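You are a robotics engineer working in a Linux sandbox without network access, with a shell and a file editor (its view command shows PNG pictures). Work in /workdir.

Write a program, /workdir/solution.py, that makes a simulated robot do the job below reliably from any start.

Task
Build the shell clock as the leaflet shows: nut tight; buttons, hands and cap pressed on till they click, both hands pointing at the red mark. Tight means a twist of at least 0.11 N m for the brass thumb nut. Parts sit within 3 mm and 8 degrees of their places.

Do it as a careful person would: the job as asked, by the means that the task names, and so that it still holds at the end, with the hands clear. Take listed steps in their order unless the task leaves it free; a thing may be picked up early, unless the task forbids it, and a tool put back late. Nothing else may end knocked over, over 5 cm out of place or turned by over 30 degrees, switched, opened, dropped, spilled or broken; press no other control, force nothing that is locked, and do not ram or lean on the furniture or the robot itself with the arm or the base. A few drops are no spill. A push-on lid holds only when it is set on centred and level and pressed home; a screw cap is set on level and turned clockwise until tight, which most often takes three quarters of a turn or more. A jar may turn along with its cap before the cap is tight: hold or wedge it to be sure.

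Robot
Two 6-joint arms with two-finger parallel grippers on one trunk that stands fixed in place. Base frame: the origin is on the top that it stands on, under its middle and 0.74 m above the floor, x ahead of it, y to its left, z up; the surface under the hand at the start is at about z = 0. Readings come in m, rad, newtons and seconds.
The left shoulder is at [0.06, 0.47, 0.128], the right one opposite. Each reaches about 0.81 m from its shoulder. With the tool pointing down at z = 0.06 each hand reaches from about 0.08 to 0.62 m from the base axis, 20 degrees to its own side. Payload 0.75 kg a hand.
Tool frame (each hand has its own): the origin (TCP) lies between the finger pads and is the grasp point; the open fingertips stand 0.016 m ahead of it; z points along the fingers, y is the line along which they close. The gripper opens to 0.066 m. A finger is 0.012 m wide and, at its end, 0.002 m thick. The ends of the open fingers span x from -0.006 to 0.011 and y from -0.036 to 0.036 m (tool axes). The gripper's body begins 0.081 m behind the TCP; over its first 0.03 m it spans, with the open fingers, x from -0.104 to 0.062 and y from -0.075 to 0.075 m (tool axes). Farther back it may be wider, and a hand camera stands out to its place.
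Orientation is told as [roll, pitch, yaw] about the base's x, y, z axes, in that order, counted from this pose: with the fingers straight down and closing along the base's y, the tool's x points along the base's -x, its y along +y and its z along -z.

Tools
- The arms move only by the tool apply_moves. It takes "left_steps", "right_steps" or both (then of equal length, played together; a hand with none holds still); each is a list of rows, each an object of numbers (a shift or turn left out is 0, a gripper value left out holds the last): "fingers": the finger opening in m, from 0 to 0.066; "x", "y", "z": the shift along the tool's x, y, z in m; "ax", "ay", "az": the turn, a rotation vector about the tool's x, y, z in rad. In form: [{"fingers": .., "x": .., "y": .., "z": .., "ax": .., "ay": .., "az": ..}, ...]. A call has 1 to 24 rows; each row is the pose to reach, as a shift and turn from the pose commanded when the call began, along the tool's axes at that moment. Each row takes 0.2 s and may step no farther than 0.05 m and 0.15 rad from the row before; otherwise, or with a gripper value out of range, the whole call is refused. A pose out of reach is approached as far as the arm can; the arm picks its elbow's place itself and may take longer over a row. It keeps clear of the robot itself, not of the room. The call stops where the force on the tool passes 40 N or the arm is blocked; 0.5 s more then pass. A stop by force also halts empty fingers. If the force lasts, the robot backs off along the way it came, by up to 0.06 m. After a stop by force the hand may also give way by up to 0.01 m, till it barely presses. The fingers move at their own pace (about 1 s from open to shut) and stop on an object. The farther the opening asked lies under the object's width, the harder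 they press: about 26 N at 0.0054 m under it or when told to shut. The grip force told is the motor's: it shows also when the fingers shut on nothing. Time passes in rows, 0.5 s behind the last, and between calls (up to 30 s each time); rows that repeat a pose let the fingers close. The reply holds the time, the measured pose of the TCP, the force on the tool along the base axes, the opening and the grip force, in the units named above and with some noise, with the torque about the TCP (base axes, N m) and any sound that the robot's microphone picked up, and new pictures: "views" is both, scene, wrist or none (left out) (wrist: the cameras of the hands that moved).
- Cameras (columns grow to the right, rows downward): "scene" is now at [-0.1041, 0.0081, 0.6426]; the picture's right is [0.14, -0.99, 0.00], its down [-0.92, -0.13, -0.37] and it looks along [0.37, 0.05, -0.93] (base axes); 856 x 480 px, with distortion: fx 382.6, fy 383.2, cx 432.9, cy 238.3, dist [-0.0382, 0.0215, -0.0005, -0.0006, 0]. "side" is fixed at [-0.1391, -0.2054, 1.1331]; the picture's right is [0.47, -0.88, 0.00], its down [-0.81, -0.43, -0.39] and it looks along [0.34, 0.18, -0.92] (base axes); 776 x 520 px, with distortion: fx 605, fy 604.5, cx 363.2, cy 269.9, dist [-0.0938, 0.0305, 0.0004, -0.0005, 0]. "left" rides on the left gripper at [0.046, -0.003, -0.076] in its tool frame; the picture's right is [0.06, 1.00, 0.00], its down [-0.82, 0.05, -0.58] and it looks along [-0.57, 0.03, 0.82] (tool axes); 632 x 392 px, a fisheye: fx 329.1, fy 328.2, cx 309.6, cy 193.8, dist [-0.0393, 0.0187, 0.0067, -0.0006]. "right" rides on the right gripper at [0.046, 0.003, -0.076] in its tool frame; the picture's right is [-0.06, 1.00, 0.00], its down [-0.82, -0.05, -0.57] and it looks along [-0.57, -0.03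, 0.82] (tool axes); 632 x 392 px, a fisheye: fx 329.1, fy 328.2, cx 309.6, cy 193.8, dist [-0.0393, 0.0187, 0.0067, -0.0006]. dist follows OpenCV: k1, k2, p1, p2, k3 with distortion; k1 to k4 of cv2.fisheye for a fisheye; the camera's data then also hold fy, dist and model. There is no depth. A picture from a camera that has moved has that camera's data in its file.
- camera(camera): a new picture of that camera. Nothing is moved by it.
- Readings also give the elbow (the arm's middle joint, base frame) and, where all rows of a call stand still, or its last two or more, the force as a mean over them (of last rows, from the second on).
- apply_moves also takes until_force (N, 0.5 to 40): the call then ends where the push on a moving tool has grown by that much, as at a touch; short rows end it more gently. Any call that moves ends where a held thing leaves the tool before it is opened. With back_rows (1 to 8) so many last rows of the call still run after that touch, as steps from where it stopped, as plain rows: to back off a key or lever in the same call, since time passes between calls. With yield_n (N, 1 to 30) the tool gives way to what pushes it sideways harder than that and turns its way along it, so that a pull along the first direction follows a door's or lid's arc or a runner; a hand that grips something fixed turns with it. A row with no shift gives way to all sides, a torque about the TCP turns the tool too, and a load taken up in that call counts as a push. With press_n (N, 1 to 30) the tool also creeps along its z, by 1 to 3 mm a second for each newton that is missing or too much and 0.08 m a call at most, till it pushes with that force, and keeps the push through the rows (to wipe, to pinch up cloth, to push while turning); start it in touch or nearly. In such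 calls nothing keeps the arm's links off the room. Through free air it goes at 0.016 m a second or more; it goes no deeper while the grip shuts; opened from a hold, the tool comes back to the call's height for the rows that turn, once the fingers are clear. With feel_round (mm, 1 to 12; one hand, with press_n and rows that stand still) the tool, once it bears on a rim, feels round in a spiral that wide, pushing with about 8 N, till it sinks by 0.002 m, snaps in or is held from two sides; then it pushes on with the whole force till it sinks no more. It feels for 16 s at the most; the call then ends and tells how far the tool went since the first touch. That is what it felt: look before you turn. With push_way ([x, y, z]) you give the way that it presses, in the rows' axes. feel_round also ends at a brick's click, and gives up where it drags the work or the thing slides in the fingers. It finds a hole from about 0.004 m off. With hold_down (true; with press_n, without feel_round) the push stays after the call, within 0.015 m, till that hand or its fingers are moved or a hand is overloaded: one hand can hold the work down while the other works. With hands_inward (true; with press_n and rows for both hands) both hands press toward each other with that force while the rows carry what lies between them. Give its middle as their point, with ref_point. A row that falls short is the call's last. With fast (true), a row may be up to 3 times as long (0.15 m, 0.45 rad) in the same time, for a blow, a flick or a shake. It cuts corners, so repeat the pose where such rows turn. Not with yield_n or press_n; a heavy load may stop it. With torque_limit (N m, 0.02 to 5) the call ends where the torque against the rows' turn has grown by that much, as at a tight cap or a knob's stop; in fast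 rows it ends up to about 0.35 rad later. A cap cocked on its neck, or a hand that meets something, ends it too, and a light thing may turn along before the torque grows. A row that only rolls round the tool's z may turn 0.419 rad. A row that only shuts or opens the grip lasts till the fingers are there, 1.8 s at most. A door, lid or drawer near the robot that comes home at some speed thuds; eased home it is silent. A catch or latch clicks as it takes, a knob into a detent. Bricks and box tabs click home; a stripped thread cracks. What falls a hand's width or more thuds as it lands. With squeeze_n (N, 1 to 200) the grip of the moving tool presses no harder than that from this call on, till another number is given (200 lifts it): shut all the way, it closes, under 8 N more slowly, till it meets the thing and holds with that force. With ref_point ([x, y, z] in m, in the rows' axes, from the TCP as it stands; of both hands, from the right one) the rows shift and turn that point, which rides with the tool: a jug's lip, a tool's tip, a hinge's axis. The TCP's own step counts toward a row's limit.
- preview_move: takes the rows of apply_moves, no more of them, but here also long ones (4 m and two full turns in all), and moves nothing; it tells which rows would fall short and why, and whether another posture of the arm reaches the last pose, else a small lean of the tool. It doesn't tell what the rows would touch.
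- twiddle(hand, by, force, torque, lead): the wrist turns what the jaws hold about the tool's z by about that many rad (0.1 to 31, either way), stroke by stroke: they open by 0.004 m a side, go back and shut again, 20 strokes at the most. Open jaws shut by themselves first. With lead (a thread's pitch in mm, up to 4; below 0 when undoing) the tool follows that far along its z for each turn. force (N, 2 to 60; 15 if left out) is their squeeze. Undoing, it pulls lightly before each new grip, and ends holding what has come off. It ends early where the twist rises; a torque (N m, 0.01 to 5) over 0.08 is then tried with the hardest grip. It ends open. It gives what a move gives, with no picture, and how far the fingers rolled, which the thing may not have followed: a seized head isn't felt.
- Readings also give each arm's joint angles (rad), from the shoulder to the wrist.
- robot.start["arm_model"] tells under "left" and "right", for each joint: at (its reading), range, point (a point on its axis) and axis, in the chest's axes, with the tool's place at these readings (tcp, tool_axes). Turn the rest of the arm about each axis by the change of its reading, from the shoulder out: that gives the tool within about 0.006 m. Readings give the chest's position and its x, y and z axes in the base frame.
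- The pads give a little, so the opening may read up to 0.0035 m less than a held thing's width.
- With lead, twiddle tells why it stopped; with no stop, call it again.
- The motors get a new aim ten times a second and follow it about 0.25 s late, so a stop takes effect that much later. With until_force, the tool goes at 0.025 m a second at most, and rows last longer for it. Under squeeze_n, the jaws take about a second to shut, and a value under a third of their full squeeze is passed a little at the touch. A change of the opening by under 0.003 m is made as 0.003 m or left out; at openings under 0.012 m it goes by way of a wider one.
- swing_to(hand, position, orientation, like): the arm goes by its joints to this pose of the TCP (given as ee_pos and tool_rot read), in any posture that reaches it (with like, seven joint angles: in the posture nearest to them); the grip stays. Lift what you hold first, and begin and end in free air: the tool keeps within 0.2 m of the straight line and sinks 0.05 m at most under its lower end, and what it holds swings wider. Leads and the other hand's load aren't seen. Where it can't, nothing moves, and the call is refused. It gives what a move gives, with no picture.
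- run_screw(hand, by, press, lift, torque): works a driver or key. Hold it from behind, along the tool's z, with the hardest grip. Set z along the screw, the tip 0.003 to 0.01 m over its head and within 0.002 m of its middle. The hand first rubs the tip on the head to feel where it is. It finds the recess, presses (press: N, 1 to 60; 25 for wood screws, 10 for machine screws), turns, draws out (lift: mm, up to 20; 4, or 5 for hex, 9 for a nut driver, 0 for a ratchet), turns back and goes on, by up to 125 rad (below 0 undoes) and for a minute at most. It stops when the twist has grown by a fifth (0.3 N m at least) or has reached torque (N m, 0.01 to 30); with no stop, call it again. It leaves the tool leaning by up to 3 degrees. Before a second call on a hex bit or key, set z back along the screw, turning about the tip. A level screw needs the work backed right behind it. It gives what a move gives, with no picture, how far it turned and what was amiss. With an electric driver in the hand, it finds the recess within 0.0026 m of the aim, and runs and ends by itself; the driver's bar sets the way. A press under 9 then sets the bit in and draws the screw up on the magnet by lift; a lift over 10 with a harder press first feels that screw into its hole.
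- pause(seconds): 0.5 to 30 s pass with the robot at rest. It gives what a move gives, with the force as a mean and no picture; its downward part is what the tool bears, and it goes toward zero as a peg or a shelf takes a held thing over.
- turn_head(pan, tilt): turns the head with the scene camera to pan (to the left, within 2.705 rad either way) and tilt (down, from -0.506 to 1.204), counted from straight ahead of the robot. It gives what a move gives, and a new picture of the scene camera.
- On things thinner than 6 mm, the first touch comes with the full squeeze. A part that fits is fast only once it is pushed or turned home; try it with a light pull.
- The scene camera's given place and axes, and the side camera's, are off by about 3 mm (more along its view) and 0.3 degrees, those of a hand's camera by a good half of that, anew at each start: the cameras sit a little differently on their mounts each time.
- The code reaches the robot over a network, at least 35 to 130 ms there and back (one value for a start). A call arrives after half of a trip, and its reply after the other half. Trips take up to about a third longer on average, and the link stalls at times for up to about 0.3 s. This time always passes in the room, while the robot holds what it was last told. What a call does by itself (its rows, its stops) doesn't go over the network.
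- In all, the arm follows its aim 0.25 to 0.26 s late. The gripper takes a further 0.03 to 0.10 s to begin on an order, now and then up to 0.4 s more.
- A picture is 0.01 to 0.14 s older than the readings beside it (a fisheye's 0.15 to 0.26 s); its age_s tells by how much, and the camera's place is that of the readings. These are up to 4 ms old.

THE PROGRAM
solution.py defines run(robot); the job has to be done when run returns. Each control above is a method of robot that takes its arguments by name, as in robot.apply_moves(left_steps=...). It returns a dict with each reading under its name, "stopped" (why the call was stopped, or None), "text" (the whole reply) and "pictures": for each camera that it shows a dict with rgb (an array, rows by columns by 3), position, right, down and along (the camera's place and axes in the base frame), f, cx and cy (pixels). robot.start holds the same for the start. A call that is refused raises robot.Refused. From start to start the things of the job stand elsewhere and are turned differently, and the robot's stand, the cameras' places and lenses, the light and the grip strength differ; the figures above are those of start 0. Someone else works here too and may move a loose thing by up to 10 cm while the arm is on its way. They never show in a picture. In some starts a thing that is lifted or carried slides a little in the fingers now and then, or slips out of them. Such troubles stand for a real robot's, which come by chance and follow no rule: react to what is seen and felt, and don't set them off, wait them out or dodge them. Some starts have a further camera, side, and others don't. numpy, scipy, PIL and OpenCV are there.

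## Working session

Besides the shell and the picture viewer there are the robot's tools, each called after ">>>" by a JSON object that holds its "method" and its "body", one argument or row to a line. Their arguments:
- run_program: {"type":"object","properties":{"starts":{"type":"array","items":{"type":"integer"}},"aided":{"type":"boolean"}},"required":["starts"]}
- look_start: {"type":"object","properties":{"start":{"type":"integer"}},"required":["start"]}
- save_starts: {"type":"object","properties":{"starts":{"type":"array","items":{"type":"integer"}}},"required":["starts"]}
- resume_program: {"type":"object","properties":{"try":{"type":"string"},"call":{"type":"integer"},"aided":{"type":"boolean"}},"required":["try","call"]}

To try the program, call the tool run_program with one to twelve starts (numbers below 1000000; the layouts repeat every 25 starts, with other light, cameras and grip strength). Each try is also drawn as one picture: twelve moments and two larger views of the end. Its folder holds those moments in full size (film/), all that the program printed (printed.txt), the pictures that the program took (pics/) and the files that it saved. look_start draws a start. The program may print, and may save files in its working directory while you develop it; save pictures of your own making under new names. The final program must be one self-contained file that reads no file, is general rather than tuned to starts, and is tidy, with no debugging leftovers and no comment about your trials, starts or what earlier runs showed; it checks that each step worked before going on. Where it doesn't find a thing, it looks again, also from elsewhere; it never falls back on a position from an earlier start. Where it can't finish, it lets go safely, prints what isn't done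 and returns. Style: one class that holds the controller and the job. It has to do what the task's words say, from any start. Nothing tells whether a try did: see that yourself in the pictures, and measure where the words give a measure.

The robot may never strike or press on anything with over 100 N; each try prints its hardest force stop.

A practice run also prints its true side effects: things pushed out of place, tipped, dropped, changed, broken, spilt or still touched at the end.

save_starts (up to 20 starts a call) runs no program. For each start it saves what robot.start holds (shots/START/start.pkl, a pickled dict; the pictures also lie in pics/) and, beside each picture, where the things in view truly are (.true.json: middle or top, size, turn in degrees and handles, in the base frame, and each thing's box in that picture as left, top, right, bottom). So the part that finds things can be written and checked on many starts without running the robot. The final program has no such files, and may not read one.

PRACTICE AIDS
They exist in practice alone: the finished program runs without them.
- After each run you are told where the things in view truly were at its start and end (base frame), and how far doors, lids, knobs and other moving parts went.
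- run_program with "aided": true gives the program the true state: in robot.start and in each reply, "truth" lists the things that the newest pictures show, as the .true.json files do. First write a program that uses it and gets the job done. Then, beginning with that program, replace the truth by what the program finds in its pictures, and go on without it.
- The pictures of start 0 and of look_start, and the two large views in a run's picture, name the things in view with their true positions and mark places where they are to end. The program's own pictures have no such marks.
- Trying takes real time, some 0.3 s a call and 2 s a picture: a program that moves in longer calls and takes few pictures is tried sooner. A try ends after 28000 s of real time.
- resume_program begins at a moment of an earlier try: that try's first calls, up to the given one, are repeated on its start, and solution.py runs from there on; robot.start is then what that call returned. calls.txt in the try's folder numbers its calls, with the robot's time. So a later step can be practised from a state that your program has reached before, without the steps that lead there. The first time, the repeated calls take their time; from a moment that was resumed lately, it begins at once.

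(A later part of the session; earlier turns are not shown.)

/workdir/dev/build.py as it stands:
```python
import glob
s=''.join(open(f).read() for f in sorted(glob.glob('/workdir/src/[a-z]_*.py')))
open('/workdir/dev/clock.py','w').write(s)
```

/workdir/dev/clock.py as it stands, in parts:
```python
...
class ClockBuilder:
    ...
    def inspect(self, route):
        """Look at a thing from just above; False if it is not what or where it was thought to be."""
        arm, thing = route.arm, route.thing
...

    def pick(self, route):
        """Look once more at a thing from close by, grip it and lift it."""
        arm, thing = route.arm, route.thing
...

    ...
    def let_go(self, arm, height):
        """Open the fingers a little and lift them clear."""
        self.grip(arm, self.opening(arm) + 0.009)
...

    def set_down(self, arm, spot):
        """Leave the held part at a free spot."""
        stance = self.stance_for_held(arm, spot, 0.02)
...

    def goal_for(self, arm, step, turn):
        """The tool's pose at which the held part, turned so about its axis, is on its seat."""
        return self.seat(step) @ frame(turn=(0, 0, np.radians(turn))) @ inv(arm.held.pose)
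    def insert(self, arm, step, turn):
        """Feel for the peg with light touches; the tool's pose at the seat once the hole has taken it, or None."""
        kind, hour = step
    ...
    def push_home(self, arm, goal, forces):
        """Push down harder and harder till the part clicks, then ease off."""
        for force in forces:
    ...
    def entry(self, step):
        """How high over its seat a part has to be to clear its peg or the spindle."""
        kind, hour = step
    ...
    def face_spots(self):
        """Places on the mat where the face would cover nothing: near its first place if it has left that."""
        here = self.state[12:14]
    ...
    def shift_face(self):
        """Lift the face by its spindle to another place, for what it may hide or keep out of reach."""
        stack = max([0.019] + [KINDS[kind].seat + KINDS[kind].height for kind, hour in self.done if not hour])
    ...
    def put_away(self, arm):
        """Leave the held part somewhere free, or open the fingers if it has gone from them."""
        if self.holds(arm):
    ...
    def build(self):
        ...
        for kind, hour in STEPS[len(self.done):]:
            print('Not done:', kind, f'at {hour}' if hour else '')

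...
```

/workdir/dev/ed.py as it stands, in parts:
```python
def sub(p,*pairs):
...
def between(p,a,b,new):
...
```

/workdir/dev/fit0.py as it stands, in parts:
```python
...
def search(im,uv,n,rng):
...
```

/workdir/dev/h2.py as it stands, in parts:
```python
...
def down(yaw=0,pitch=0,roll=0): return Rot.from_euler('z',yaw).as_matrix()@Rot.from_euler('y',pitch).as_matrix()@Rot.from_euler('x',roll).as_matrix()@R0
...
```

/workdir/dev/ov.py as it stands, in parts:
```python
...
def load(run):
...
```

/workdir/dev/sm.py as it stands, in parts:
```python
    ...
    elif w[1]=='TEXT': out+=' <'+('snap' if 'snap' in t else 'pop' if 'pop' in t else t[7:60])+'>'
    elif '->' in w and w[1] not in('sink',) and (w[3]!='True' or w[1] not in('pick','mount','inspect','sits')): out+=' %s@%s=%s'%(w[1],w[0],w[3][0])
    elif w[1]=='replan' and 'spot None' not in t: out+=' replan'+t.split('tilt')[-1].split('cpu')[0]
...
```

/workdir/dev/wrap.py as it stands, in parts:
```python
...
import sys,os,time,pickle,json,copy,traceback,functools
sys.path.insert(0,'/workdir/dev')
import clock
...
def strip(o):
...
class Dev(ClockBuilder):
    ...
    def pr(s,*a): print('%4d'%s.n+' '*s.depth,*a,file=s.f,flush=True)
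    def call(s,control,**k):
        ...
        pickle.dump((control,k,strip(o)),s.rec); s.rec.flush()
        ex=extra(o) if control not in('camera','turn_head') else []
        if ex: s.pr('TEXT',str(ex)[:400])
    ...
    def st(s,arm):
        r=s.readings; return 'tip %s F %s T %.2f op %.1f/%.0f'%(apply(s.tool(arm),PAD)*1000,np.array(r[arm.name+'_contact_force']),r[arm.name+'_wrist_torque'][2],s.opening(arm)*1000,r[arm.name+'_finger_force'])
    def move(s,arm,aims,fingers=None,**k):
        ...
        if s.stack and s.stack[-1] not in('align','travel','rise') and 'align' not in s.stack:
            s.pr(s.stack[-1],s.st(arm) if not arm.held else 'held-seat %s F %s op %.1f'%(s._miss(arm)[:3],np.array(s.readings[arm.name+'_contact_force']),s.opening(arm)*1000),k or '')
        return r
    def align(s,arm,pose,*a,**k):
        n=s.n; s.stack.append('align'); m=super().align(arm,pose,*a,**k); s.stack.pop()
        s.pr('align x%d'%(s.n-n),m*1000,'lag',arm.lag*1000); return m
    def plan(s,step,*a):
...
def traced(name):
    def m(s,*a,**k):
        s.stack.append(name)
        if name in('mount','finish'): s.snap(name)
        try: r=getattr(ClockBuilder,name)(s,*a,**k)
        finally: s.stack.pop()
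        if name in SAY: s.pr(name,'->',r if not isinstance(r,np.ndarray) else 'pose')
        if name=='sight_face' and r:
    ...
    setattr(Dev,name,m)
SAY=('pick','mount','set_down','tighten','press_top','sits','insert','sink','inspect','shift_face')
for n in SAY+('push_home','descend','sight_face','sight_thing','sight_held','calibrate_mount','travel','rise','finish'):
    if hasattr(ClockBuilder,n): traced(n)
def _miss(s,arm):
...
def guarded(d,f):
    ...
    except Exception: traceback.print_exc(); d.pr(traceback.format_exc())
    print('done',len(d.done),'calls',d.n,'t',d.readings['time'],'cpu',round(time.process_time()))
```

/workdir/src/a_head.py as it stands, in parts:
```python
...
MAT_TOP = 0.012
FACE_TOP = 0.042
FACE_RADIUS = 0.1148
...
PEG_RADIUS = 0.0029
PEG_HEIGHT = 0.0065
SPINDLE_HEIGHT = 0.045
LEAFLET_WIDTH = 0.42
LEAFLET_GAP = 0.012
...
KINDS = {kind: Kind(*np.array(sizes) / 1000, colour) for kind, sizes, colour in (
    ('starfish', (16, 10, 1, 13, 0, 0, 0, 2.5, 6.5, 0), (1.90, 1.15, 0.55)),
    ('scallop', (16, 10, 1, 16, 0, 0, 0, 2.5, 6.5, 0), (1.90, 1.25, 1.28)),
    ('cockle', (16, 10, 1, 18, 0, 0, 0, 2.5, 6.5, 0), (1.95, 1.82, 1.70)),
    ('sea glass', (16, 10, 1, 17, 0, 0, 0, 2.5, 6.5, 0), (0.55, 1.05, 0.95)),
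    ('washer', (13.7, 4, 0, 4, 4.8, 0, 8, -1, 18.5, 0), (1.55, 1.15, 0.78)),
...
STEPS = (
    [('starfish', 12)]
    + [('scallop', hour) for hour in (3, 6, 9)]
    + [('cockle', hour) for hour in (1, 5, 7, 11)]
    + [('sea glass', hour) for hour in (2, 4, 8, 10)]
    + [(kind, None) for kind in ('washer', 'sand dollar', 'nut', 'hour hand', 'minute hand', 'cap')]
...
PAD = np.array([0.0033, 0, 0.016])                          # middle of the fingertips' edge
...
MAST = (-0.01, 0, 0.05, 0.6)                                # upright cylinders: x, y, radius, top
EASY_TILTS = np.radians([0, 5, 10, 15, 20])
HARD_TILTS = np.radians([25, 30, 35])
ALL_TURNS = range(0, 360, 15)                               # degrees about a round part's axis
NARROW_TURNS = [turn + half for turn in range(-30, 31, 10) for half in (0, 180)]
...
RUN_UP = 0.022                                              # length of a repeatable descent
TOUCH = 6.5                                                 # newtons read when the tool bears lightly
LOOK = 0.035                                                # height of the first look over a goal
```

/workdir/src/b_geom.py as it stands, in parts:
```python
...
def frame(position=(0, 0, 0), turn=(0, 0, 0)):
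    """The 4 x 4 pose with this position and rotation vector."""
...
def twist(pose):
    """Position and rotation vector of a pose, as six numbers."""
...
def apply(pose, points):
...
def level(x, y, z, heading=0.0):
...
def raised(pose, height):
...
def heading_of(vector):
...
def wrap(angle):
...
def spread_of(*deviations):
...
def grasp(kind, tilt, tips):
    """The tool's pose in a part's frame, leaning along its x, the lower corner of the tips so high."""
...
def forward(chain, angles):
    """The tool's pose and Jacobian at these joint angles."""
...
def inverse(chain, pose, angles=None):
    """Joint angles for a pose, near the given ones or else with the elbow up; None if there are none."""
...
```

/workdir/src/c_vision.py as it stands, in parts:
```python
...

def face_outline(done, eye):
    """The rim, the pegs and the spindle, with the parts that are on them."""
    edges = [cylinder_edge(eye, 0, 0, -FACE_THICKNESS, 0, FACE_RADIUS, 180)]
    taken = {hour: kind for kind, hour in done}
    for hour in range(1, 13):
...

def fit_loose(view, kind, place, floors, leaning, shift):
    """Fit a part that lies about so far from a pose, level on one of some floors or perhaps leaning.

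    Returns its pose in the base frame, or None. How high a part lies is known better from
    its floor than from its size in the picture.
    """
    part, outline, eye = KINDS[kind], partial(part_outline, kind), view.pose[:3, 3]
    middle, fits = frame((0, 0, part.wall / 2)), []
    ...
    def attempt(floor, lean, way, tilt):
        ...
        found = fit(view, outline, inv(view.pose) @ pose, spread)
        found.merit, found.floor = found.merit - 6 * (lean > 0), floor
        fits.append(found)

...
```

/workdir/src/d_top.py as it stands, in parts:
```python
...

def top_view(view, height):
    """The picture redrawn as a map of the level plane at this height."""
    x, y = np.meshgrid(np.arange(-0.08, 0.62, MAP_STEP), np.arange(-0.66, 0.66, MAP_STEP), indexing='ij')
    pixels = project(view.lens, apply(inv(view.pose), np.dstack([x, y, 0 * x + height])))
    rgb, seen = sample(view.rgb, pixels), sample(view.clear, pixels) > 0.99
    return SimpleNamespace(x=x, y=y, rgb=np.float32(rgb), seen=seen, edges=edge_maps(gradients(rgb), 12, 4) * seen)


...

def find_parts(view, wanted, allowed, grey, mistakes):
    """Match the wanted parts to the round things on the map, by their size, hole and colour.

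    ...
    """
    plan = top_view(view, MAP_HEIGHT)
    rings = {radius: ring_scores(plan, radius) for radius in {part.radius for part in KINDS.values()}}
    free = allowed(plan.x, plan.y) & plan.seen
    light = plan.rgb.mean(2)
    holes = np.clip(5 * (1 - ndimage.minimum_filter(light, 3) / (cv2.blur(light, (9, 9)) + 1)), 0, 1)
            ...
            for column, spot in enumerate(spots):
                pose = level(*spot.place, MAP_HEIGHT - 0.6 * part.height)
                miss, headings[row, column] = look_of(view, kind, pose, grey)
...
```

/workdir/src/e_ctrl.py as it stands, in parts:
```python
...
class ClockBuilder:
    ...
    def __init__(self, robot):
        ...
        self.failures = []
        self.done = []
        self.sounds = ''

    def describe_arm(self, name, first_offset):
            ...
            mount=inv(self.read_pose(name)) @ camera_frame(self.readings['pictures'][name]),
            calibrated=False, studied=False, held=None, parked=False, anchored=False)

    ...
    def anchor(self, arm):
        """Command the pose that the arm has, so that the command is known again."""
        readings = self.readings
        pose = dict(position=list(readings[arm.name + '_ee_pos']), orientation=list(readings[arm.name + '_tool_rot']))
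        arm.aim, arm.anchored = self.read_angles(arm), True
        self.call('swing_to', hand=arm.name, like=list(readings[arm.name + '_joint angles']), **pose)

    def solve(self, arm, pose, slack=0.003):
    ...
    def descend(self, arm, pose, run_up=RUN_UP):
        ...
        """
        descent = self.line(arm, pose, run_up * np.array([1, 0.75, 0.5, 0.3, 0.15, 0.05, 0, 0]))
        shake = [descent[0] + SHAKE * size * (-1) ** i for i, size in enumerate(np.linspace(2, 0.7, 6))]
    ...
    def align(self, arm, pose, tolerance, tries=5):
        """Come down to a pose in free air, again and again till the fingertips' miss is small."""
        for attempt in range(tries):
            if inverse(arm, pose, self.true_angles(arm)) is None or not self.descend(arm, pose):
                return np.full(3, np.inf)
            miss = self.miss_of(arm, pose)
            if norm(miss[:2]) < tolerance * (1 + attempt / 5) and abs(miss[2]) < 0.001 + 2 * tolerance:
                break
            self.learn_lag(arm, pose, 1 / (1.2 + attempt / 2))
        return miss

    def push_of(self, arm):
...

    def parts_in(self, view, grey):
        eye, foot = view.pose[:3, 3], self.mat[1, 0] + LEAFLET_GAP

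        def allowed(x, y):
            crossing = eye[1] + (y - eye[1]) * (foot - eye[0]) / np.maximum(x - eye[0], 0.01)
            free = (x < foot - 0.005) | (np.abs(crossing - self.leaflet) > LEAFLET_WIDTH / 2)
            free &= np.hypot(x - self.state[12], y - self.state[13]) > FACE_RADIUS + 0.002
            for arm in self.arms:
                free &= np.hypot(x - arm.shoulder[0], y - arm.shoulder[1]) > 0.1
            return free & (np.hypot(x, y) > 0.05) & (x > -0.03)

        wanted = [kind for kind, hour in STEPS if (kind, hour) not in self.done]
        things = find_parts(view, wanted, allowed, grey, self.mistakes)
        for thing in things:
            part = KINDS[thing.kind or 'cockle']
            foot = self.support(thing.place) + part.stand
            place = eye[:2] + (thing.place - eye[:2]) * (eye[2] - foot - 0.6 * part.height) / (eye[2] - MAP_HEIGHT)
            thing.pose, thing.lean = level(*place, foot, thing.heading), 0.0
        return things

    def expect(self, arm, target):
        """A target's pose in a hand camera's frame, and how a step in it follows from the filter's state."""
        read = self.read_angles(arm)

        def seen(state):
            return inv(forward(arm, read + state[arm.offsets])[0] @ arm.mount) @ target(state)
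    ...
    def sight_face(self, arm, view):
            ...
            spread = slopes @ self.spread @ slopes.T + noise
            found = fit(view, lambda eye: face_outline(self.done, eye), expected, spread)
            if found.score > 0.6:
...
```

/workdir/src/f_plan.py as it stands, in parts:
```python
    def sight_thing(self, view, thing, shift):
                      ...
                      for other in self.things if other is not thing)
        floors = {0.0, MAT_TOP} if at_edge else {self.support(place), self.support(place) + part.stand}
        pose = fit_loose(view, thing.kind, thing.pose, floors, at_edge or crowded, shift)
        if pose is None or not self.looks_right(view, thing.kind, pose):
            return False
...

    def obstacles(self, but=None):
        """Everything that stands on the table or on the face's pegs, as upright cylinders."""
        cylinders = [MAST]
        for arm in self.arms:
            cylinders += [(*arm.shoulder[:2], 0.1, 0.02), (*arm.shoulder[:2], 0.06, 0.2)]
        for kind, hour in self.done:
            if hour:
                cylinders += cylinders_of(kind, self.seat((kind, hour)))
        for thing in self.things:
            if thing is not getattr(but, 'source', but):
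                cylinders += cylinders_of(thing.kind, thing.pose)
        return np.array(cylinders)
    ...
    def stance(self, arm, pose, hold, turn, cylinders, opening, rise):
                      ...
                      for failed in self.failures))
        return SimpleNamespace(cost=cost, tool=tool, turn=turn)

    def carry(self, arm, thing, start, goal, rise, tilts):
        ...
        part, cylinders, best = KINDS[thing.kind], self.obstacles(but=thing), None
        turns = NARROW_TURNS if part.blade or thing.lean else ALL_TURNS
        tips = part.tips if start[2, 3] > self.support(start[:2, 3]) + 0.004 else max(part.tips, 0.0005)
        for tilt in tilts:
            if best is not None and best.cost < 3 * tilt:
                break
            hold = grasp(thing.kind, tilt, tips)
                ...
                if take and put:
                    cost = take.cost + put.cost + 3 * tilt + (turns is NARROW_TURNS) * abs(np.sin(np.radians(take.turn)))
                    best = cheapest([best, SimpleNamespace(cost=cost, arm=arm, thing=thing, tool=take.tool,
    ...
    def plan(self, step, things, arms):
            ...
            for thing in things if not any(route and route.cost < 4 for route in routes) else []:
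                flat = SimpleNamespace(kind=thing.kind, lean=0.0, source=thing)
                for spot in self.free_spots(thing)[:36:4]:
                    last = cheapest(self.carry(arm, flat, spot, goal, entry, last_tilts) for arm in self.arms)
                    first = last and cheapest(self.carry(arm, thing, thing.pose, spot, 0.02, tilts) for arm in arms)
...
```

```bash
cd /workdir; cat dev/ed.py; cat > /tmp/e1.py <<'E'
import sys; sys.path.insert(0,'/workdir/dev')
from ed import *
sub('src/a_head.py',
("HARD_TILTS = np.radians([25, 30, 35])","HARD_TILTS = np.radians([-10, -20, 25, 30, 35])"),
("LOOK = 0.035                                                # height of the first look over a goal\n",
"""LOOK = 0.035                                                # height of the first look over a goal
STROKE = 2.75                                               # the wrist's turn to either side, on the nut
NUT_TWIST = 0.18                                            # N m beyond the wrist's friction; 0.11 is asked
"""))
sub('src/c_vision.py',
("""def fit_loose(view, kind, place, floors, leaning, shift):
    \"\"\"Fit a part that lies about so far from a pose, level on one of some floors or perhaps leaning.

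    Returns its pose in the base frame, or None. How high a part lies is known better from
    its floor than from its size in the picture.
    \"\"\"""",
"""def fit_loose(view, kind, place, floors, leaning, shift):
    \"\"\"Fit a part that lies about so far from a pose, level on one of some floors or perhaps leaning.

    Returns its pose in the base frame, or None. How high a part lies is known better from
    its floor than from its size in the picture. Each floor's height comes with a function
    that tells how far a place lies off that floor.
    \"\"\""""),
("""        found.merit, found.floor = found.merit - 6 * (lean > 0), floor
""","""        found.floor = floor
        if found.score:
            found.merit -= 6 if lean else 3000 * max(0, floors[floor]((view.pose @ found.pose)[:3, 3]) - 0.005)
"""))
sub('src/d_top.py',
('''def top_view(view, height):
    """The picture redrawn as a map of the level plane at this height."""
    x, y = np.meshgrid(np.arange(-0.08, 0.62, MAP_STEP), np.arange(-0.66, 0.66, MAP_STEP), indexing='ij')
    pixels = project(view.lens, apply(inv(view.pose), np.dstack([x, y, 0 * x + height])))
    rgb, seen = sample(view.rgb, pixels), sample(view.clear, pixels) > 0.99
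    return SimpleNamespace(x=x, y=y, rgb=np.float32(rgb), seen=seen, edges=edge_maps(gradients(rgb), 12, 4) * seen)
''','''def top_view(view, height, face=None):
    """The picture redrawn as a map of the level plane at this height, raised where the face is."""
    x, y = np.meshgrid(np.arange(-0.08, 0.62, MAP_STEP), np.arange(-0.66, 0.66, MAP_STEP), indexing='ij')
    z = np.full(x.shape, height)
    if face is not None:
        z[np.hypot(x - face[0], y - face[1]) < FACE_RADIUS] += FACE_TOP - MAT_TOP
    pixels = project(view.lens, apply(inv(view.pose), np.dstack([x, y, z])))
    rgb, seen = sample(view.rgb, pixels), sample(view.clear, pixels) > 0.99
    return SimpleNamespace(x=x, y=y, z=z, rgb=np.float32(rgb), seen=seen,
                           edges=edge_maps(gradients(rgb), 12, 4) * seen)
'''),
("def find_parts(view, wanted, allowed, grey, mistakes):","def find_parts(view, plan, free, wanted, grey, mistakes):"),
("round things on the map, by","round things on the map's free places, by"),
("    plan = top_view(view, MAP_HEIGHT)\n    rings","    rings"),
("    free = allowed(plan.x, plan.y) & plan.seen\n",""),
("level(*spot.place, MAP_HEIGHT - 0.6 * part.height)","level(*spot.place, plan.z[spot.cell] - 0.6 * part.height)"),
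)
sub('src/e_ctrl.py',
("        self.done = []\n","        self.placed = []\n"),
('''        readings = self.readings
        pose = dict(position=list(readings[arm.name + '_ee_pos']), orientation=list(readings[arm.name + '_tool_rot']))
        arm.aim, arm.anchored = self.read_angles(arm), True
        self.call('swing_to', hand=arm.name, like=list(readings[arm.name + '_joint angles']), **pose)
''','''        for _ in range(3):
            position, orientation, angles = (list(self.readings[arm.name + reading])
                                             for reading in ('_ee_pos', '_tool_rot', '_joint angles'))
            arm.aim = self.read_angles(arm)
            try:
                self.call('swing_to', hand=arm.name, position=position, orientation=orientation, like=angles)
            except self.robot.Refused:
                self.call('apply_moves', **{arm.name + '_steps': [{'z': -0.02}, {'z': -0.04}]})
            else:
                arm.anchored = True
                return
'''),
('''            if inverse(arm, pose, self.true_angles(arm)) is None or not self.descend(arm, pose):
                return np.full(3, np.inf)
            miss = self.miss_of(arm, pose)
''','''            if not self.descend(arm, pose) or self.push_of(arm) > TOUCH + 3:
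                return False
            miss = self.miss_of(arm, pose)
'''),
('''1 / (1.2 + attempt / 2))
        return miss
''','''1 / (1.2 + attempt / 2))
        return True
'''),
('''small."""
        for attempt''','''small.

        False if the pose is out of reach or something is in the way.
        """
        for attempt'''),
('''        descent = self.line(arm, pose, run_up''','''        if inverse(arm, pose, self.true_angles(arm)) is None:
            return False
        descent = self.line(arm, pose, run_up'''),
("lambda eye: face_outline(self.done, eye)","partial(face_outline, self.placed)"),
)
between('src/e_ctrl.py',"    def parts_in(","    def expect(",'''    def parts_in(self, view, grey):
        """The loose parts in a head picture: before the leaflet, off the robot, on the face or beside it."""
        eye, foot, face = view.pose[:3, 3], self.mat[1, 0] + LEAFLET_GAP, self.state[12:14]
        plan = top_view(view, MAP_HEIGHT, face)
        crossing = eye[1] + (plan.y - eye[1]) * (foot - eye[0]) / np.maximum(plan.x - eye[0], 0.01)
        free = plan.seen & (plan.x > -0.03) & (distances(plan, (0, 0)) > 0.05)
        free &= (plan.x < foot - 0.005) | (np.abs(crossing - self.leaflet) > LEAFLET_WIDTH / 2)
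        for arm in self.arms:
            free &= distances(plan, arm.shoulder) > 0.1
        image = eye[:2] + (face - eye[:2]) * (eye[2] - MAP_HEIGHT) / (eye[2] - FACE_TOP)
        free &= (distances(plan, face) < FACE_RADIUS - 0.008) | (
            (distances(plan, face) > FACE_RADIUS + 0.002) & (distances(plan, image) > FACE_RADIUS))
        for step in self.placed:
            free &= distances(plan, self.seat(step)[:2, 3]) > (0.018 if step[1] else 0.025)

        wanted = [step[0] for step in STEPS if step not in self.placed]
        things = find_parts(view, plan, free, wanted, grey, self.mistakes)
        for thing in things:
            part, floor = KINDS[thing.kind or 'cockle'], self.support(thing.place)
            drawn, foot = MAP_HEIGHT + max(0, floor - MAT_TOP), floor + part.stand
            place = eye[:2] + (thing.place - eye[:2]) * (eye[2] - foot - 0.6 * part.height) / (eye[2] - drawn)
            thing.pose, thing.lean, thing.on_face = level(*place, foot, thing.heading), 0.0, floor == FACE_TOP
        return things

''')
sub('src/f_plan.py',
('''        floors = {0.0, MAT_TOP} if at_edge else {self.support(place), self.support(place) + part.stand}
        pose = fit_loose(view, thing.kind, thing.pose, floors, at_edge or crowded, shift)
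''','''        floors = {MAT_TOP: partial(beyond, self.mat), 0.0: lambda at: part.radius - beyond(self.mat, at)}
        if thing.on_face:
            floors = {FACE_TOP: lambda at: 0}
        else:
            floors = {floor + stand: off for floor, off in floors.items() for stand in (0, part.stand)
                      if at_edge or off(place) < 0}
        pose = fit_loose(view, thing.kind, thing.pose, floors, at_edge or crowded or thing.on_face, shift)
'''),
('''        """Everything that stands on the table or on the face's pegs, as upright cylinders."""
        cylinders = [MAST]
        for arm in self.arms:
            cylinders += [(*arm.shoulder[:2], 0.1, 0.02), (*arm.shoulder[:2], 0.06, 0.2)]
        for kind, hour in self.done:
            if hour:
                cylinders += cylinders_of(kind, self.seat((kind, hour)))
        for thing in self.things:
            if thing is not getattr(but, 'source', but):
''','''        """The robot's own posts and everything that stands on the table or the face, as upright cylinders."""
        cylinders = self.posts() + [(*self.state[12:14], 0.003, FACE_TOP + SPINDLE_HEIGHT)]
        for step in STEPS:
            if step in self.placed:
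                cylinders += cylinders_of(step[0], self.seat(step))
            elif step[1]:
                cylinders.append((*self.seat(step)[:2, 3], PEG_RADIUS, FACE_TOP + PEG_HEIGHT))
        for thing in self.things:
            if thing is not but:
'''),
('''    def obstacles(self''','''    def posts(self):
        return [MAST] + [(*arm.shoulder[:2], 0.098, 0.25) for arm in self.arms]

    def obstacles(self'''),
("if part.blade or thing.lean else ALL_TURNS","if part.blade or (thing.lean and start is thing.pose) else ALL_TURNS"),
("best.cost < 3 * tilt:\n                break","best.cost < 3 * abs(tilt):\n                continue"),
("put.cost + 3 * tilt +","put.cost + 3 * abs(tilt) +"),
("                flat = SimpleNamespace(kind=thing.kind, lean=0.0, source=thing)\n",""),
("self.carry(arm, flat, spot","self.carry(arm, thing, spot"),
)
sub('src/b_geom.py',("def face_outline(done, eye):","def face_outline(placed, eye):"),("for kind, hour in done}","for kind, hour in placed}"))
E
python /tmp/e1.py
cat > src/g_job.py <<'E'

    # ------------------------------------------------------------ picking and putting down

    def inspect(self, route):
        """Look at a thing from just above; False if it is not what or where it was thought to be."""
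        arm, thing = route.arm, route.thing
        if not (self.travel(arm, raised(route.tool, LOOK), wide_for(thing.kind))
                and self.align(arm, raised(route.tool, LOOK), 0.004)):
            self.failures.append(route.tool)
            return False
        if self.sight_thing(self.view_of(arm), thing, 0.004):
            return True
        self.mistakes.append((thing.kind, thing.place))
        self.failures.append(route.tool)
        return False

    def reach_down(self, arm, goal):
        """Bring the open fingers down around something; False if they do not get there."""
        if not self.align(arm, raised(goal, 0.003), 0.001, 3):
            return False
        self.sink(arm, goal, 0.0005)
        return norm(self.miss_of(arm, goal)) < 0.004

    def close_on(self, arm, kind, pose):
        """Grip a part that is at this pose; False, with the fingers open again, if they find none."""
        gripped = inv(self.tool(arm)) @ pose
        gripped[1, 3] = 0
        self.grip(arm, 0)
        arm.held = SimpleNamespace(kind=kind, gripped=gripped, pose=gripped)
        if not self.holds(arm):
            self.let_go(arm, LOOK)
        return arm.held is not None

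    def pick(self, route):
        """Look once more at a thing from close by, grip it and lift it."""
        arm, thing, before = route.arm, route.thing, route.thing.pose
        if not (self.travel(arm, raised(route.tool, 0.03)) and self.align(arm, raised(route.tool, 0.009), 0.0015)
                and self.sight_thing(self.view_of(arm), thing, 0.0015)):
            return False
        if not KINDS[thing.kind].blade:
            thing.pose[:3, :3] = before[:3, :3]
        if not (self.reach_down(arm, thing.pose @ route.hold) and self.close_on(arm, thing.kind, thing.pose)):
            return False
        self.rise(arm, 0.03)
        self.things = [other for other in self.things if other is not thing]
        return self.holds(arm)

    def holds(self, arm):
        return abs(self.opening(arm) - 2 * KINDS[arm.held.kind].radius + 0.0015) < 0.0045

    def stance_for_held(self, arm, goal, rise):
        held, cylinders = arm.held, self.obstacles()
        return cheapest(self.stance(arm, goal, inv(held.pose), turn, cylinders, wide_for(held.kind), rise)
                        for turn in ([0] if KINDS[held.kind].blade else ALL_TURNS))

    def let_go(self, arm, height):
        """Open the fingers a little and lift them clear."""
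        self.grip(arm, self.opening(arm) + 0.009)
        arm.held = None
        self.rise(arm, height)

    def set_down(self, arm, spot):
        """Leave the held part at a free spot."""
        stance = self.stance_for_held(arm, spot, 0.02)
        if stance is None or not self.travel(arm, raised(stance.tool, 0.02)):
            return False
        self.align(arm, raised(stance.tool, 0.006), 0.002)
        self.sink(arm, stance.tool, 0)
        self.let_go(arm, 0.03)
        return True

    def put_away(self, arm):
        """Leave the held part somewhere free, or open the fingers if it has gone from them."""
        if self.holds(arm):
            self.rise(arm, 0.05)
            any(self.set_down(arm, spot) for spot in self.free_spots(arm.held)[:60] if self.holds(arm))
        if arm.held:
            self.let_go(arm, LOOK)

    # ------------------------------------------------------------ mounting

    def entry(self, step):
        """How high over its seat a part has to be to clear its peg or the spindle."""
        kind, hour = step
        return PEG_HEIGHT if hour else SPINDLE_HEIGHT - KINDS[kind].seat

    def goal_for(self, arm, step, turn):
        """The tool's pose at which the held part, turned so about its axis, is on its seat."""
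        return self.seat(step) @ frame(turn=(0, 0, np.radians(turn))) @ inv(arm.held.pose)

    def is_near(self, arm, step, stance):
        """Whether a stance still suits, after the face or the held part may have moved."""
        return norm(twist(inv(stance.tool) @ self.goal_for(arm, step, stance.turn)) * (1, 1, 1, 0.1, 0.1, 0.1)) < 0.012

    def mount(self, arm, step):
        """Put the held part on its peg or on the spindle and let it go there."""
        for _ in range(3):
            stance = self.stance_for_held(arm, self.seat(step), self.entry(step) + 0.01)
            if stance is None:
                return False
            over = self.overhead(arm, inverse(arm, raised(stance.tool, self.entry(step) + 0.01)))
            if not self.travel(arm, forward(arm, over)[0]) or not self.sight_both(arm):
                return False
            goal = self.insert(arm, step, stance)
            if goal is not None:
                self.finish(arm, step, goal)
                return True
            if self.is_near(arm, step, stance):
                break
        return False

    def insert(self, arm, step, stance):
        """Feel for the peg with light touches; the tool's pose at the seat once the hole has taken it, or None."""
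        ledge = KINDS[step[0]].ledge - KINDS[step[0]].seat
        hover = self.entry(step) + 0.005
        run_up = max(RUN_UP, hover - ledge)
        if not (self.is_near(arm, step, stance)
                and self.align(arm, raised(self.goal_for(arm, step, stance.turn), hover), 0.0007)):
            return None
        misses, self.sounds = [], ''
        while len(misses) < 12 and self.sight_both(arm) and self.is_near(arm, step, stance):
            goal = self.goal_for(arm, step, stance.turn)
            aim = frame((*likeliest_hole(misses), 0)) @ goal
            if not self.descend(arm, raised(aim, ledge - 0.0005), run_up):
                return None
            short = self.miss_of(arm, aim)[2] - ledge + 0.0005
            sunk = self.sink(arm, aim, ledge - 0.0028)
            miss = self.miss_of(arm, goal)
            if sunk and norm(miss[:2]) < 0.005:
                return aim
            misses.append(miss[:2])
            self.learn_lag(arm, raised(aim, miss[2] - short), 0.6)
            self.rise(arm, max(0.01, ledge + run_up - miss[2]))
        return None

    def finish(self, arm, step, goal):
        """Bring a part that is on its peg down, push it home or start its thread, and let it go."""
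        loose = KINDS[step[0]].stand > 0
        self.sink(arm, goal, 0.002 if loose else 0.0007, TOUCH + 3)
        if step[0] == 'nut':
            self.screw(arm, goal, self.stroke_left(arm), 5)
        elif not loose:
            self.push_home(arm, goal, (8, 13, 18))
        self.let_go(arm, max(LOOK, self.entry(step) + 0.015 - self.miss_of(arm, goal)[2]))
        self.placed.append(step)
        self.disturb_face(0.002)

    def clicked(self):
        return self.sounds.rfind('snap') > self.sounds.rfind('pop')

    def push_home(self, arm, goal, forces):
        """Push down harder and harder till the part clicks, then ease off."""
        for force in forces:
            if self.clicked() or not self.move(arm, self.line(arm, goal, [0] * 3, force)):
                break
        self.move(arm, self.line(arm, goal, [0] * 2, 5))

    def locate(self, arm, step):
        """The step from its seat at which a hand's picture shows a part; None if it is not on its peg."""
        view = self.view_of(arm)
        if not self.sight_face(arm, view):
            return None
        kind, seat, grey = step[0], self.seat(step), self.grey_in(view)
        turn = wrap(look_of(view, kind, seat, grey)[1]) if KINDS[kind].blade and grey is not None else 0
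        fits = [fit(view, partial(part_outline, kind), inv(view.pose) @ seat @ level(0, 0, height, turn),
                    spread_of(0.0007, 0.0007, 0.002, 0.03, 0.03, 0.06))
                for height in np.arange(0, KINDS[kind].ledge - KINDS[kind].seat + 0.002, 0.005)]
        best = max(fits, key=lambda found: found.merit)
        offset = twist(inv(seat) @ view.pose @ best.pose) if best.score > 0.5 else None
        return offset if offset is not None and norm(offset[:2]) < 0.004 else None

    def visit(self, step):
        """Bring a hand over a part that is on the face; its arm, or None."""
        kind, cylinders = step[0], self.obstacles()
        for tilt in [0] if kind == 'nut' else np.r_[EASY_TILTS, HARD_TILTS]:
            stance = cheapest(self.stance(arm, self.seat(step), grasp(kind, tilt, KINDS[kind].tips), turn,
                                          cylinders, wide_for(kind), LOOK)
                              for arm in self.arms for turn in (NARROW_TURNS if KINDS[kind].blade else ALL_TURNS))
            if stance is not None:
                self.failures.append(stance.tool)
                return stance.arm if self.travel(stance.arm, raised(stance.tool, LOOK), wide_for(kind)) else None
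        self.shift_face()
        return None

    def fasten(self, arm, step):
        """Check a part that was let go on its peg, and press or screw it home if need be; True once it is."""
        part, offset = KINDS[step[0]], self.locate(arm, step)
        if step[0] == 'nut' and offset is not None:
            return self.tighten(arm, step)
        if part.stand and offset is not None and offset[2] < 0.003:
            return True
        if offset is not None and not self.clicked():
            self.press_top(arm, step, offset[2])
        if not self.clicked():
            return False
        return not part.blade or (offset is not None and abs(offset[5]) < 0.08)

    def press_top(self, arm, step, height):
        """Press with the fingertips on a part that is so high over its seat."""
        part, tool = KINDS[step[0]], self.tool(arm)
        self.grip(arm, 2 * part.hole + 0.002 if part.hole else 0)
        goal = frame(apply(self.seat(step), (0, 0, part.height)) - apply(tool, PAD)) @ tool
        if self.align(arm, raised(goal, max(height, 0) + 0.008), 0.001):
            self.sink(arm, goal, -0.003)
            if not part.stand:
                self.push_home(arm, goal, (12, 20, 27, 33))
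        self.rise(arm, LOOK)

    # ------------------------------------------------------------ the nut

    def stroke_left(self, arm):
        """How far the wrist can still turn clockwise."""
        return STROKE - np.sign(arm.axes[0, 2]) * self.true_angles(arm)[5]

    def twist_on(self, arm):
        return self.readings[arm.name + '_wrist_torque'][2]

    def screw(self, arm, goal, angle, force, **options):
        """Turn the tool clockwise about the spindle, at its present height and pushing down."""
        angles, aims = self.true_angles(arm), []
        axis = frame(self.face()[:3, 3])
        done = wrap(heading_of(goal[:3, 0]) - heading_of(self.tool(arm)[:3, 0]))
        start = raised(goal, self.tool(arm)[2, 3] - goal[2, 3])
        for turn in np.linspace(0, angle, 2 + int(abs(angle) / 0.13))[1:]:
            found = inverse(arm, axis @ frame(turn=(0, 0, -done - turn)) @ inv(axis) @ start, angles)
            angles = angles if found is None else found
            aims.append(self.aim_for(arm, angles, force))
        return self.move(arm, aims + aims[-1:], **options)

    def regrip_nut(self, arm, step):
        """Turn the wrist back and grip the nut just above the sand dollar; the tool's pose there, or None."""
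        def goal():
            place = self.seat(step)[:3, 3]
            return level(*place, heading_of(place - arm.shoulder) + STROKE) @ grasp('nut', 0, 0.0035)

        angles = self.solve(arm, raised(goal(), 0.025))
        if (angles is not None and self.move(arm, [self.aim_for(arm, angles)] * 3, wide_for('nut'))
                and self.sight_face(arm, self.view_of(arm)) and self.reach_down(arm, goal())
                and self.close_on(arm, 'nut', self.seat(step))):
            return goal()
        return None

    def tighten(self, arm, step):
        """Run the nut down stroke by stroke, then pull it tight; True once it has borne the twist on its seat."""
        for _ in range(14):
            goal = self.regrip_nut(arm, step)
            if goal is None:
                return False
            tight = False
            if self.screw(arm, goal, self.stroke_left(arm) - 0.5, 3, torque_limit=0.08):
                arm.frictions.append(self.twist_on(arm))
            else:
                tight = self.pull_tight(arm, goal)
            self.let_go(arm, 0.025)
            self.disturb_face(0.002)
            if tight:
                offset = self.locate(arm, step)
                return offset is not None and offset[2] < 0.003
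        return False

    def pull_tight(self, arm, goal):
        """Turn on in small steps, pushing the face onto the mat, till the twist is high enough twice running."""
        friction, twists = np.median(arm.frictions + [0.1]), [0, 0]
        while min(twists[-2:]) < NUT_TWIST:
            if self.stroke_left(arm) < 0 or len(twists) > 40 or not self.holds(arm):
                return False
            self.screw(arm, goal, 0.05, 9)
            twists.append(self.twist_on(arm) - friction)
        return True

    # ------------------------------------------------------------ moving the face

    def face_spots(self):
        """Places on the mat where the face would cover nothing: near its first place if it has left that."""
        here = self.state[12:14]
        cylinders = np.array([MAST] + [body for thing in self.things if not thing.on_face
                                       for body in cylinders_of(thing.kind, thing.pose)])
        places = self.home + 0.01 * np.array(list(product(range(-15, 16), repeat=2)))
        gaps = (norm(places[:, None] - cylinders[:, :2], axis=2) - cylinders[:, 2]).min(1) - FACE_RADIUS
        moves = norm(places - here, axis=1)
        costs = norm(places - self.home, axis=1) if norm(here - self.home) > 0.03 else -moves
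        costs += 5 * np.maximum(0, 0.02 - gaps)
        good = (gaps > 0) & (moves > 0.025) & (beyond(self.mat, places) < -0.1)
        return places[good][costs[good].argsort()]

    def shift_face(self):
        """Lift the face by its spindle to another place, for what it may hide or keep out of reach."""
        stack = max([0.019] + [KINDS[kind].seat + KINDS[kind].height for kind, hour in self.placed if not hour])
        cylinders, posts = self.obstacles(), np.array(self.posts())
        for place, tilt in product(self.face_spots()[:40:5], EASY_TILTS):
            shift, hold = np.r_[place - self.state[12:14], 0], grasp('cap', tilt, 0.0015)
            start = raised(self.face(), stack)
            stance = cheapest(self.stance(arm, start, hold, turn, cylinders, 0.024, 0.04)
                              for arm, turn in product(self.arms, ALL_TURNS)
                              if self.stance(arm, frame(shift) @ start, hold, turn, posts, 0.024, 0.04))
            if stance is not None:
                return self.carry_face(stance.arm, inv(self.face()) @ stance.tool, shift)
        return False

    def carry_face(self, arm, hold, shift):
        if not (self.travel(arm, raised(self.face() @ hold, 0.04), 0.024) and self.sight_face(arm, self.view_of(arm))):
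            return False
        start = self.face() @ hold
        self.align(arm, raised(start, 0.01), 0.0015)
        self.sink(arm, start, 0.001)
        self.grip(arm, 0)
        if self.opening(arm) < 0.001:
            self.let_go(arm, 0.05)
            return False
        self.rise(arm, 0.028)
        shares = np.linspace(0, 1, 3 + int(norm(shift) / 0.01))
        self.move(arm, [self.line(arm, frame(shift * share) @ start, [0.028])[0] for share in shares])
        self.sink(arm, frame(shift) @ start, -0.001)
        self.grip(arm, 0.024)
        self.rise(arm, 0.05)
        self.state[12:14] += shift[:2]
        self.disturb_face(0.005)
        return self.sight_face(arm, self.view_of(arm))

    # ------------------------------------------------------------ the job

    def covered(self, thing):
        return any(np.hypot(x - self.state[12], y - self.state[13]) < FACE_RADIUS + radius and top < FACE_TOP
                   for x, y, radius, top in cylinders_of(thing.kind, thing.pose))

    def fetch(self, step):
        """Bring a step's part onto its peg, or one leg of the way; the arm once the part is on, or None."""
        things = [thing for thing in self.things if thing.kind == step[0] and not self.covered(thing)]
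        route = self.plan(step, things, self.arms)
        if route is None:
            self.shift_face()
            return None
        if not self.inspect(route):
            return None
        route = self.plan(step, [route.thing], [route.arm]) or route
        arm = route.arm
        if not self.pick(route):
            self.failures.append(route.tool)
        elif route.spot is not None:
            self.set_down(arm, route.spot)
        elif self.mount(arm, step):
            return arm
        else:
            self.failures.append(self.tool(arm))
        if arm.held:
            self.put_away(arm)
        return None

    def try_step(self, step):
        """One go at a step; True once its part is on and fast."""
        if not self.survey():
            return False
        for arm in self.arms:
            if not arm.studied:
                self.study_face(arm)
                if not self.survey():
                    return False
        if step not in self.placed:
            arm = self.fetch(step)
        else:
            arm = self.visit(step)
            if arm is not None and not self.clicked() and self.locate(arm, step) is None:
                self.placed.remove(step)
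                return False
        return arm is not None and self.fasten(arm, step)

    def build(self):
        for arm in self.arms:
            self.anchor(arm)
        self.call('turn_head', pan=0.0, tilt=1.15)
        steps = list(STEPS)
        while steps and any(self.try_step(steps[0]) for _ in range(10)):
            steps.pop(0)
        for arm in self.arms:
            self.park(arm)
        for kind, hour in steps:
            print('Not done:', kind, f'at {hour}' if hour else '')


def run(robot):
    ClockBuilder(robot).build()
E
cat > /tmp/e2.py <<'E'
import sys; sys.path.insert(0,'/workdir/dev')
from ed import *
sub('src/f_plan.py',("SimpleNamespace(cost=cost, tool=tool, turn=turn)","SimpleNamespace(cost=cost, arm=arm, tool=tool, turn=turn)"))
sub('src/e_ctrl.py',("calibrated=False, studied","frictions=[], calibrated=False, studied"))
sub('dev/wrap.py',
("s.pr('align x%d'%(s.n-n),m*1000,","s.pr('align x%d'%(s.n-n),m,s.miss_of(arm,pose)*1000,"),
("'press_top','sits',","'press_top','locate','fasten','pull_tight','visit','regrip_nut',"),
("'rise','finish')","'rise','finish','screw')"),
("r if not isinstance(r,np.ndarray) else 'pose')","getattr(r,'name',r) if not isinstance(r,np.ndarray) else 'pose' if r.ndim>1 else r*1000)"),
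("F %s op %.1f'%(s._miss(arm)[:3],np.array(s.readings[arm.name+'_contact_force']),","F %s T %.2f J7 %.2f op %.1f'%(s._miss(arm)[:3],np.array(s.readings[arm.name+'_contact_force']),s.twist_on(arm),s.read_angles(arm)[5],"),
("if name in('mount','finish')","if name in('mount','finish','pull_tight','fasten')"),
("len(d.done)","len(d.placed)"),
)
sub('dev/sm.py',("re.search(r'F \\[.* (\\S+)\\]',t)","re.search(r'F \\[[^\\]]* (\\S+)\\]',t)"),
("    elif '->' in w and","    elif w[1]=='locate': out+=' loc'+t.split('->')[1].strip()\n    elif '->' in w and"),
("w[1] not in('sink',)","w[1] not in('sink','regrip_nut')"),("'inspect','sits')","'inspect','fasten')"))
E
python /tmp/e2.py; cd dev; python build.py; python -c "import wrap"; cat p1.py s1.py
```

```text
def sub(p,*pairs):
    p='/workdir/'+p; s=open(p).read()
    for a,b in pairs:
        assert s.count(a)==1,(p,s.count(a),a)
        s=s.replace(a,b)
    open(p,'w').write(s)
def between(p,a,b,new):
    p='/workdir/'+p; s=open(p).read(); i=s.index(a); j=s.index(b,i+1) if b else len(s)
    open(p,'w').write(s[:i]+new+s[j:])
from ov import *
import time
for s in (0,2,14,18,20):
    st=pickle.load(open(f'../shots/{s}/start.pkl','rb'))
    c=ClockBuilder(SimpleNamespace(start=st,camera=lambda camera:{**st,'text':''}))
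    for a in c.arms: a.parked=True
    c.survey(); print('start',s,c.state[12:])
    for step in STEPS:
        t=time.time(); r=c.plan(step)
        print(' ',step,r and (r.arm.name,round(r.cost,1),r.thing.pose[:3,3].round(2),r.take.turn,round(np.degrees(slant_of(r.hold@DOWN))),None if r.spot is None else r.spot[:3,3]),round(time.time()-t,1)) if r is None or r.spot is not None or r.cost>2.5 or time.time()-t>3 else 0
        if r: c.things=[x for x in c.things if x is not r.thing]
        c.done.append(step)
exec(open('ld.py').read())
ims=[]
for s in sorted(map(int,os.listdir('../shots'))):
    st=pickle.load(open(f'../shots/{s}/start.pkl','rb')); pic=st['pictures']['scene']; t0=time.time()
    th=json.load(open(f'../shots/{s}/pics/000_scene.true.json'))['things']
    v=make_view(pic,camera_frame(pic),np.ones(pic['rgb'].shape[:2],np.float32))
    face=find_face(v); mat=find_mat(v,face); f=[t for t in th if 'face' in t['name']][0]
    g=np.array([[x,y,MAT_TOP] for x in np.linspace(*mat[:,0],12)[1:-1] for y in np.linspace(*mat[:,1],24)[1:-1] if np.hypot(x-face[0],y-face[1])>.13])
    c,seen=colours_at(v,g); grey=np.median(c[seen],0)
    mid=find_leaflet(v,mat); eye=v.pose[:3,3]
    def allowed(x,y):
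        return (np.hypot(x-face[0],y-face[1])>.118)&~((x>mat[1,0]+.002)&(abs(eye[1]+(y-eye[1])*(mat[1,0]+.01-eye[0])/np.maximum(x-eye[0],.01)-mid)<.215))&(np.hypot(x,y)>.05)&(np.hypot(x-.06,abs(y)-.47)>.1)&(x>0)
    things=find_parts(v,[k for k,h in STEPS],allowed,grey)
    bad=[];worst={}
    for t in th:
        k=tname(t['name'])
        if k=='face': continue
        m=[x for x in things if norm(x.place-t['centre'][:2])<.018]
        if not m or m[0].kind!=k: bad.append((k,m[0].kind if m else '-',t['centre'][:2]))
        else: worst[k]=max(worst.get(k,0),m[0].doubt)
    print(s,round(np.degrees(wrap(face[2]-np.radians(f['yaw']+90)))),round(mid-mat[:,1].mean(),3),(mat[1]-mat[0]),round(max(worst.values()),1),'|',' '.join('%s %.1f'%(x.kind[:3],x.doubt) for x in things if x.kind in('cap','hour hand','minute hand')),'unk',[x.place.round(2).tolist() for x in things if x.kind is None],bad or '',round(time.time()-t0,1))
    im=np.uint8(top_view(v,.021).rgb)[...,::-1].copy()
    px=lambda p:(int((p[1]+.66)/.002),int((p[0]+.08)/.002))
    cv2.rectangle(im,px(mat[0]),px(mat[1]),(0,0,255))
    for x in things:
        if x.kind in('cap','hour hand','minute hand'):
            cv2.circle(im,px(x.place),7,{'c':(0,0,0),'h':(255,0,0),'m':(0,0,255)}[x.kind[0]])
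            if x.kind!='cap': cv2.line(im,px(x.place),px(x.place+.05*np.array([np.cos(x.heading),np.sin(x.heading)])),(0,255,0))
    im=im[::-1,::-1][30:300,290:].copy(); cv2.putText(im,str(s),(3,14),0,.5,(0,0,255)); ims.append(im)
montage(ims[:25],'../view/a.png',5)Traceback (most recent call last):
  File "/tmp/e1.py", line 159, in <module>
    sub('src/b_geom.py',("def face_outline(done, eye):","def face_outline(placed, eye):"),("for kind, hour in done}","for kind, hour in placed}"))
    ~~~^^^^^^^^^^^^^^^^^^^^^^^^^^^^^^^^^^^^^^^^^^^^^^^^^^^^^^^^^^^^^^^^^^^^^^^^^^^^^^^^^^^^^^^^^^^^^^^^^^^^^^^^^^^^^^^^^^^^^^^^^^^^^^^^^^^^^^^^^^^
  File "/workdir/dev/ed.py", line 4, in sub
    assert s.count(a)==1,(p,s.count(a),a)
           ^^^^^^^^^^^^^
AssertionError: ('/workdir/src/b_geom.py', 0, 'def face_outline(done, eye):')
```

```bash
cd /workdir/dev; python - <<'E'
from ed import *
sub('src/c_vision.py',("def face_outline(done, eye):","def face_outline(placed, eye):"),("for kind, hour in done}","for kind, hour in placed}"))
E
python build.py; cat > p1.py <<'E'
from ov import *
import time
for s in map(int,sys.argv[1:]):
    st=pickle.load(open(f'../shots/{s}/start.pkl','rb'))
    c=ClockBuilder(SimpleNamespace(start=st,camera=lambda camera:{**st,'text':''}))
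    for a in c.arms: a.parked=True
    c.survey(); out=[]; T=time.time()
    for step in STEPS:
        things=[t for t in c.things if t.kind==step[0] and not c.covered(t)]
        t=time.time(); r=c.plan(step,things,c.arms)
        if r is None: out.append('%s%s:%s'%(step[0][:3],step[1] or '','NONE%s'%np.round(things[0].place,2) if things else 'unseen'))
        elif r.spot is not None or r.cost>3: out.append('%s%s:%.0f%s'%(step[0][:3],step[1] or '',r.cost,'r'*(r.spot is not None)))
        if r: c.things=[x for x in c.things if x is not r.thing]
        c.placed.append(step)
    print(s,np.round(c.state[12:],2),'%.0fs'%(time.time()-T),' '.join(out),flush=True)
E
(python p1.py $(seq 0 12) > /tmp/p1a.txt 2>&1 &  python p1.py $(seq 13 24) > /tmp/p1b.txt 2>&1; wait); cat /tmp/p1a.txt /tmp/p1b.txt
```

```text
0 [0.19 0.02 1.57] 4s sea10:4
1 [ 0.35  0.04 -0.01] 4s nut:3r
2 [0.3  0.04 0.  ] 6s 
3 [ 0.35 -0.05  0.01] 43s sta12:2r sca3:2r coc1:2r sea2:2r sea10:7
4 [ 0.34 -0.05  0.01] 23s sta12:2r coc1:2r sea4:2r
5 [ 0.36 -0.07 -0.13] 45s sta12:2r sca3:2r coc1:3r sea4:2r sea10:4
6 [ 0.34 -0.01  0.  ] 8s sea2:4 hou:7
7 [ 0.3  -0.01  0.  ] 10s hou:10r
8 [ 0.3  -0.01 -0.  ] 9s sca3:3 hou:NONE[ 0.13 -0.31]
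9 [ 0.34 -0.05 -0.  ] 37s sta12:2r coc1:2r coc11:6 sea2:2r sea10:6
10 [ 0.3  -0.01 -0.  ] 3s 
11 [0.3  0.04 0.01] 3s coc11:3
12 [ 0.3  0.  -0. ] 4s 
13 [ 0.31 -0.01  1.65] 4s 
14 [ 0.35 -0.18  1.48] 27s sta12:4 sca9:2r coc7:2r sea8:2r sea10:4r hou:NONE[ 0.18 -0.32]
15 [ 0.3  -0.01  0.  ] 14s min:6
16 [ 0.3  -0.06  0.03] 24s sta12:4 coc1:2r hou:NONE[ 0.13 -0.32] min:NONE[0.47 0.03]
17 [ 0.34  0.04 -0.04] 6s nut:3r hou:2r
18 [ 0.35 -0.1  -0.01] 21s sta12:3r sca9:unseen coc11:3 sea4:2r hou:NONE[ 0.18 -0.29]
19 [ 0.3  -0.01 -0.  ] 4s 
20 [ 0.32 -0.08  1.46] 29s sca6:2r coc5:2r coc7:2r nut:3r hou:NONE[ 0.17 -0.33]
21 [ 0.35 -0.05 -0.  ] 39s sta12:2r sca3:2r coc1:2r sea2:2r sea10:6
22 [ 0.3  -0.    0.06] 4s 
23 [ 0.29 -0.   -0.  ] 7s 
24 [ 0.22 -0.    2.89] 16s coc11:8 sea10:NONE[0.11 0.36]
```

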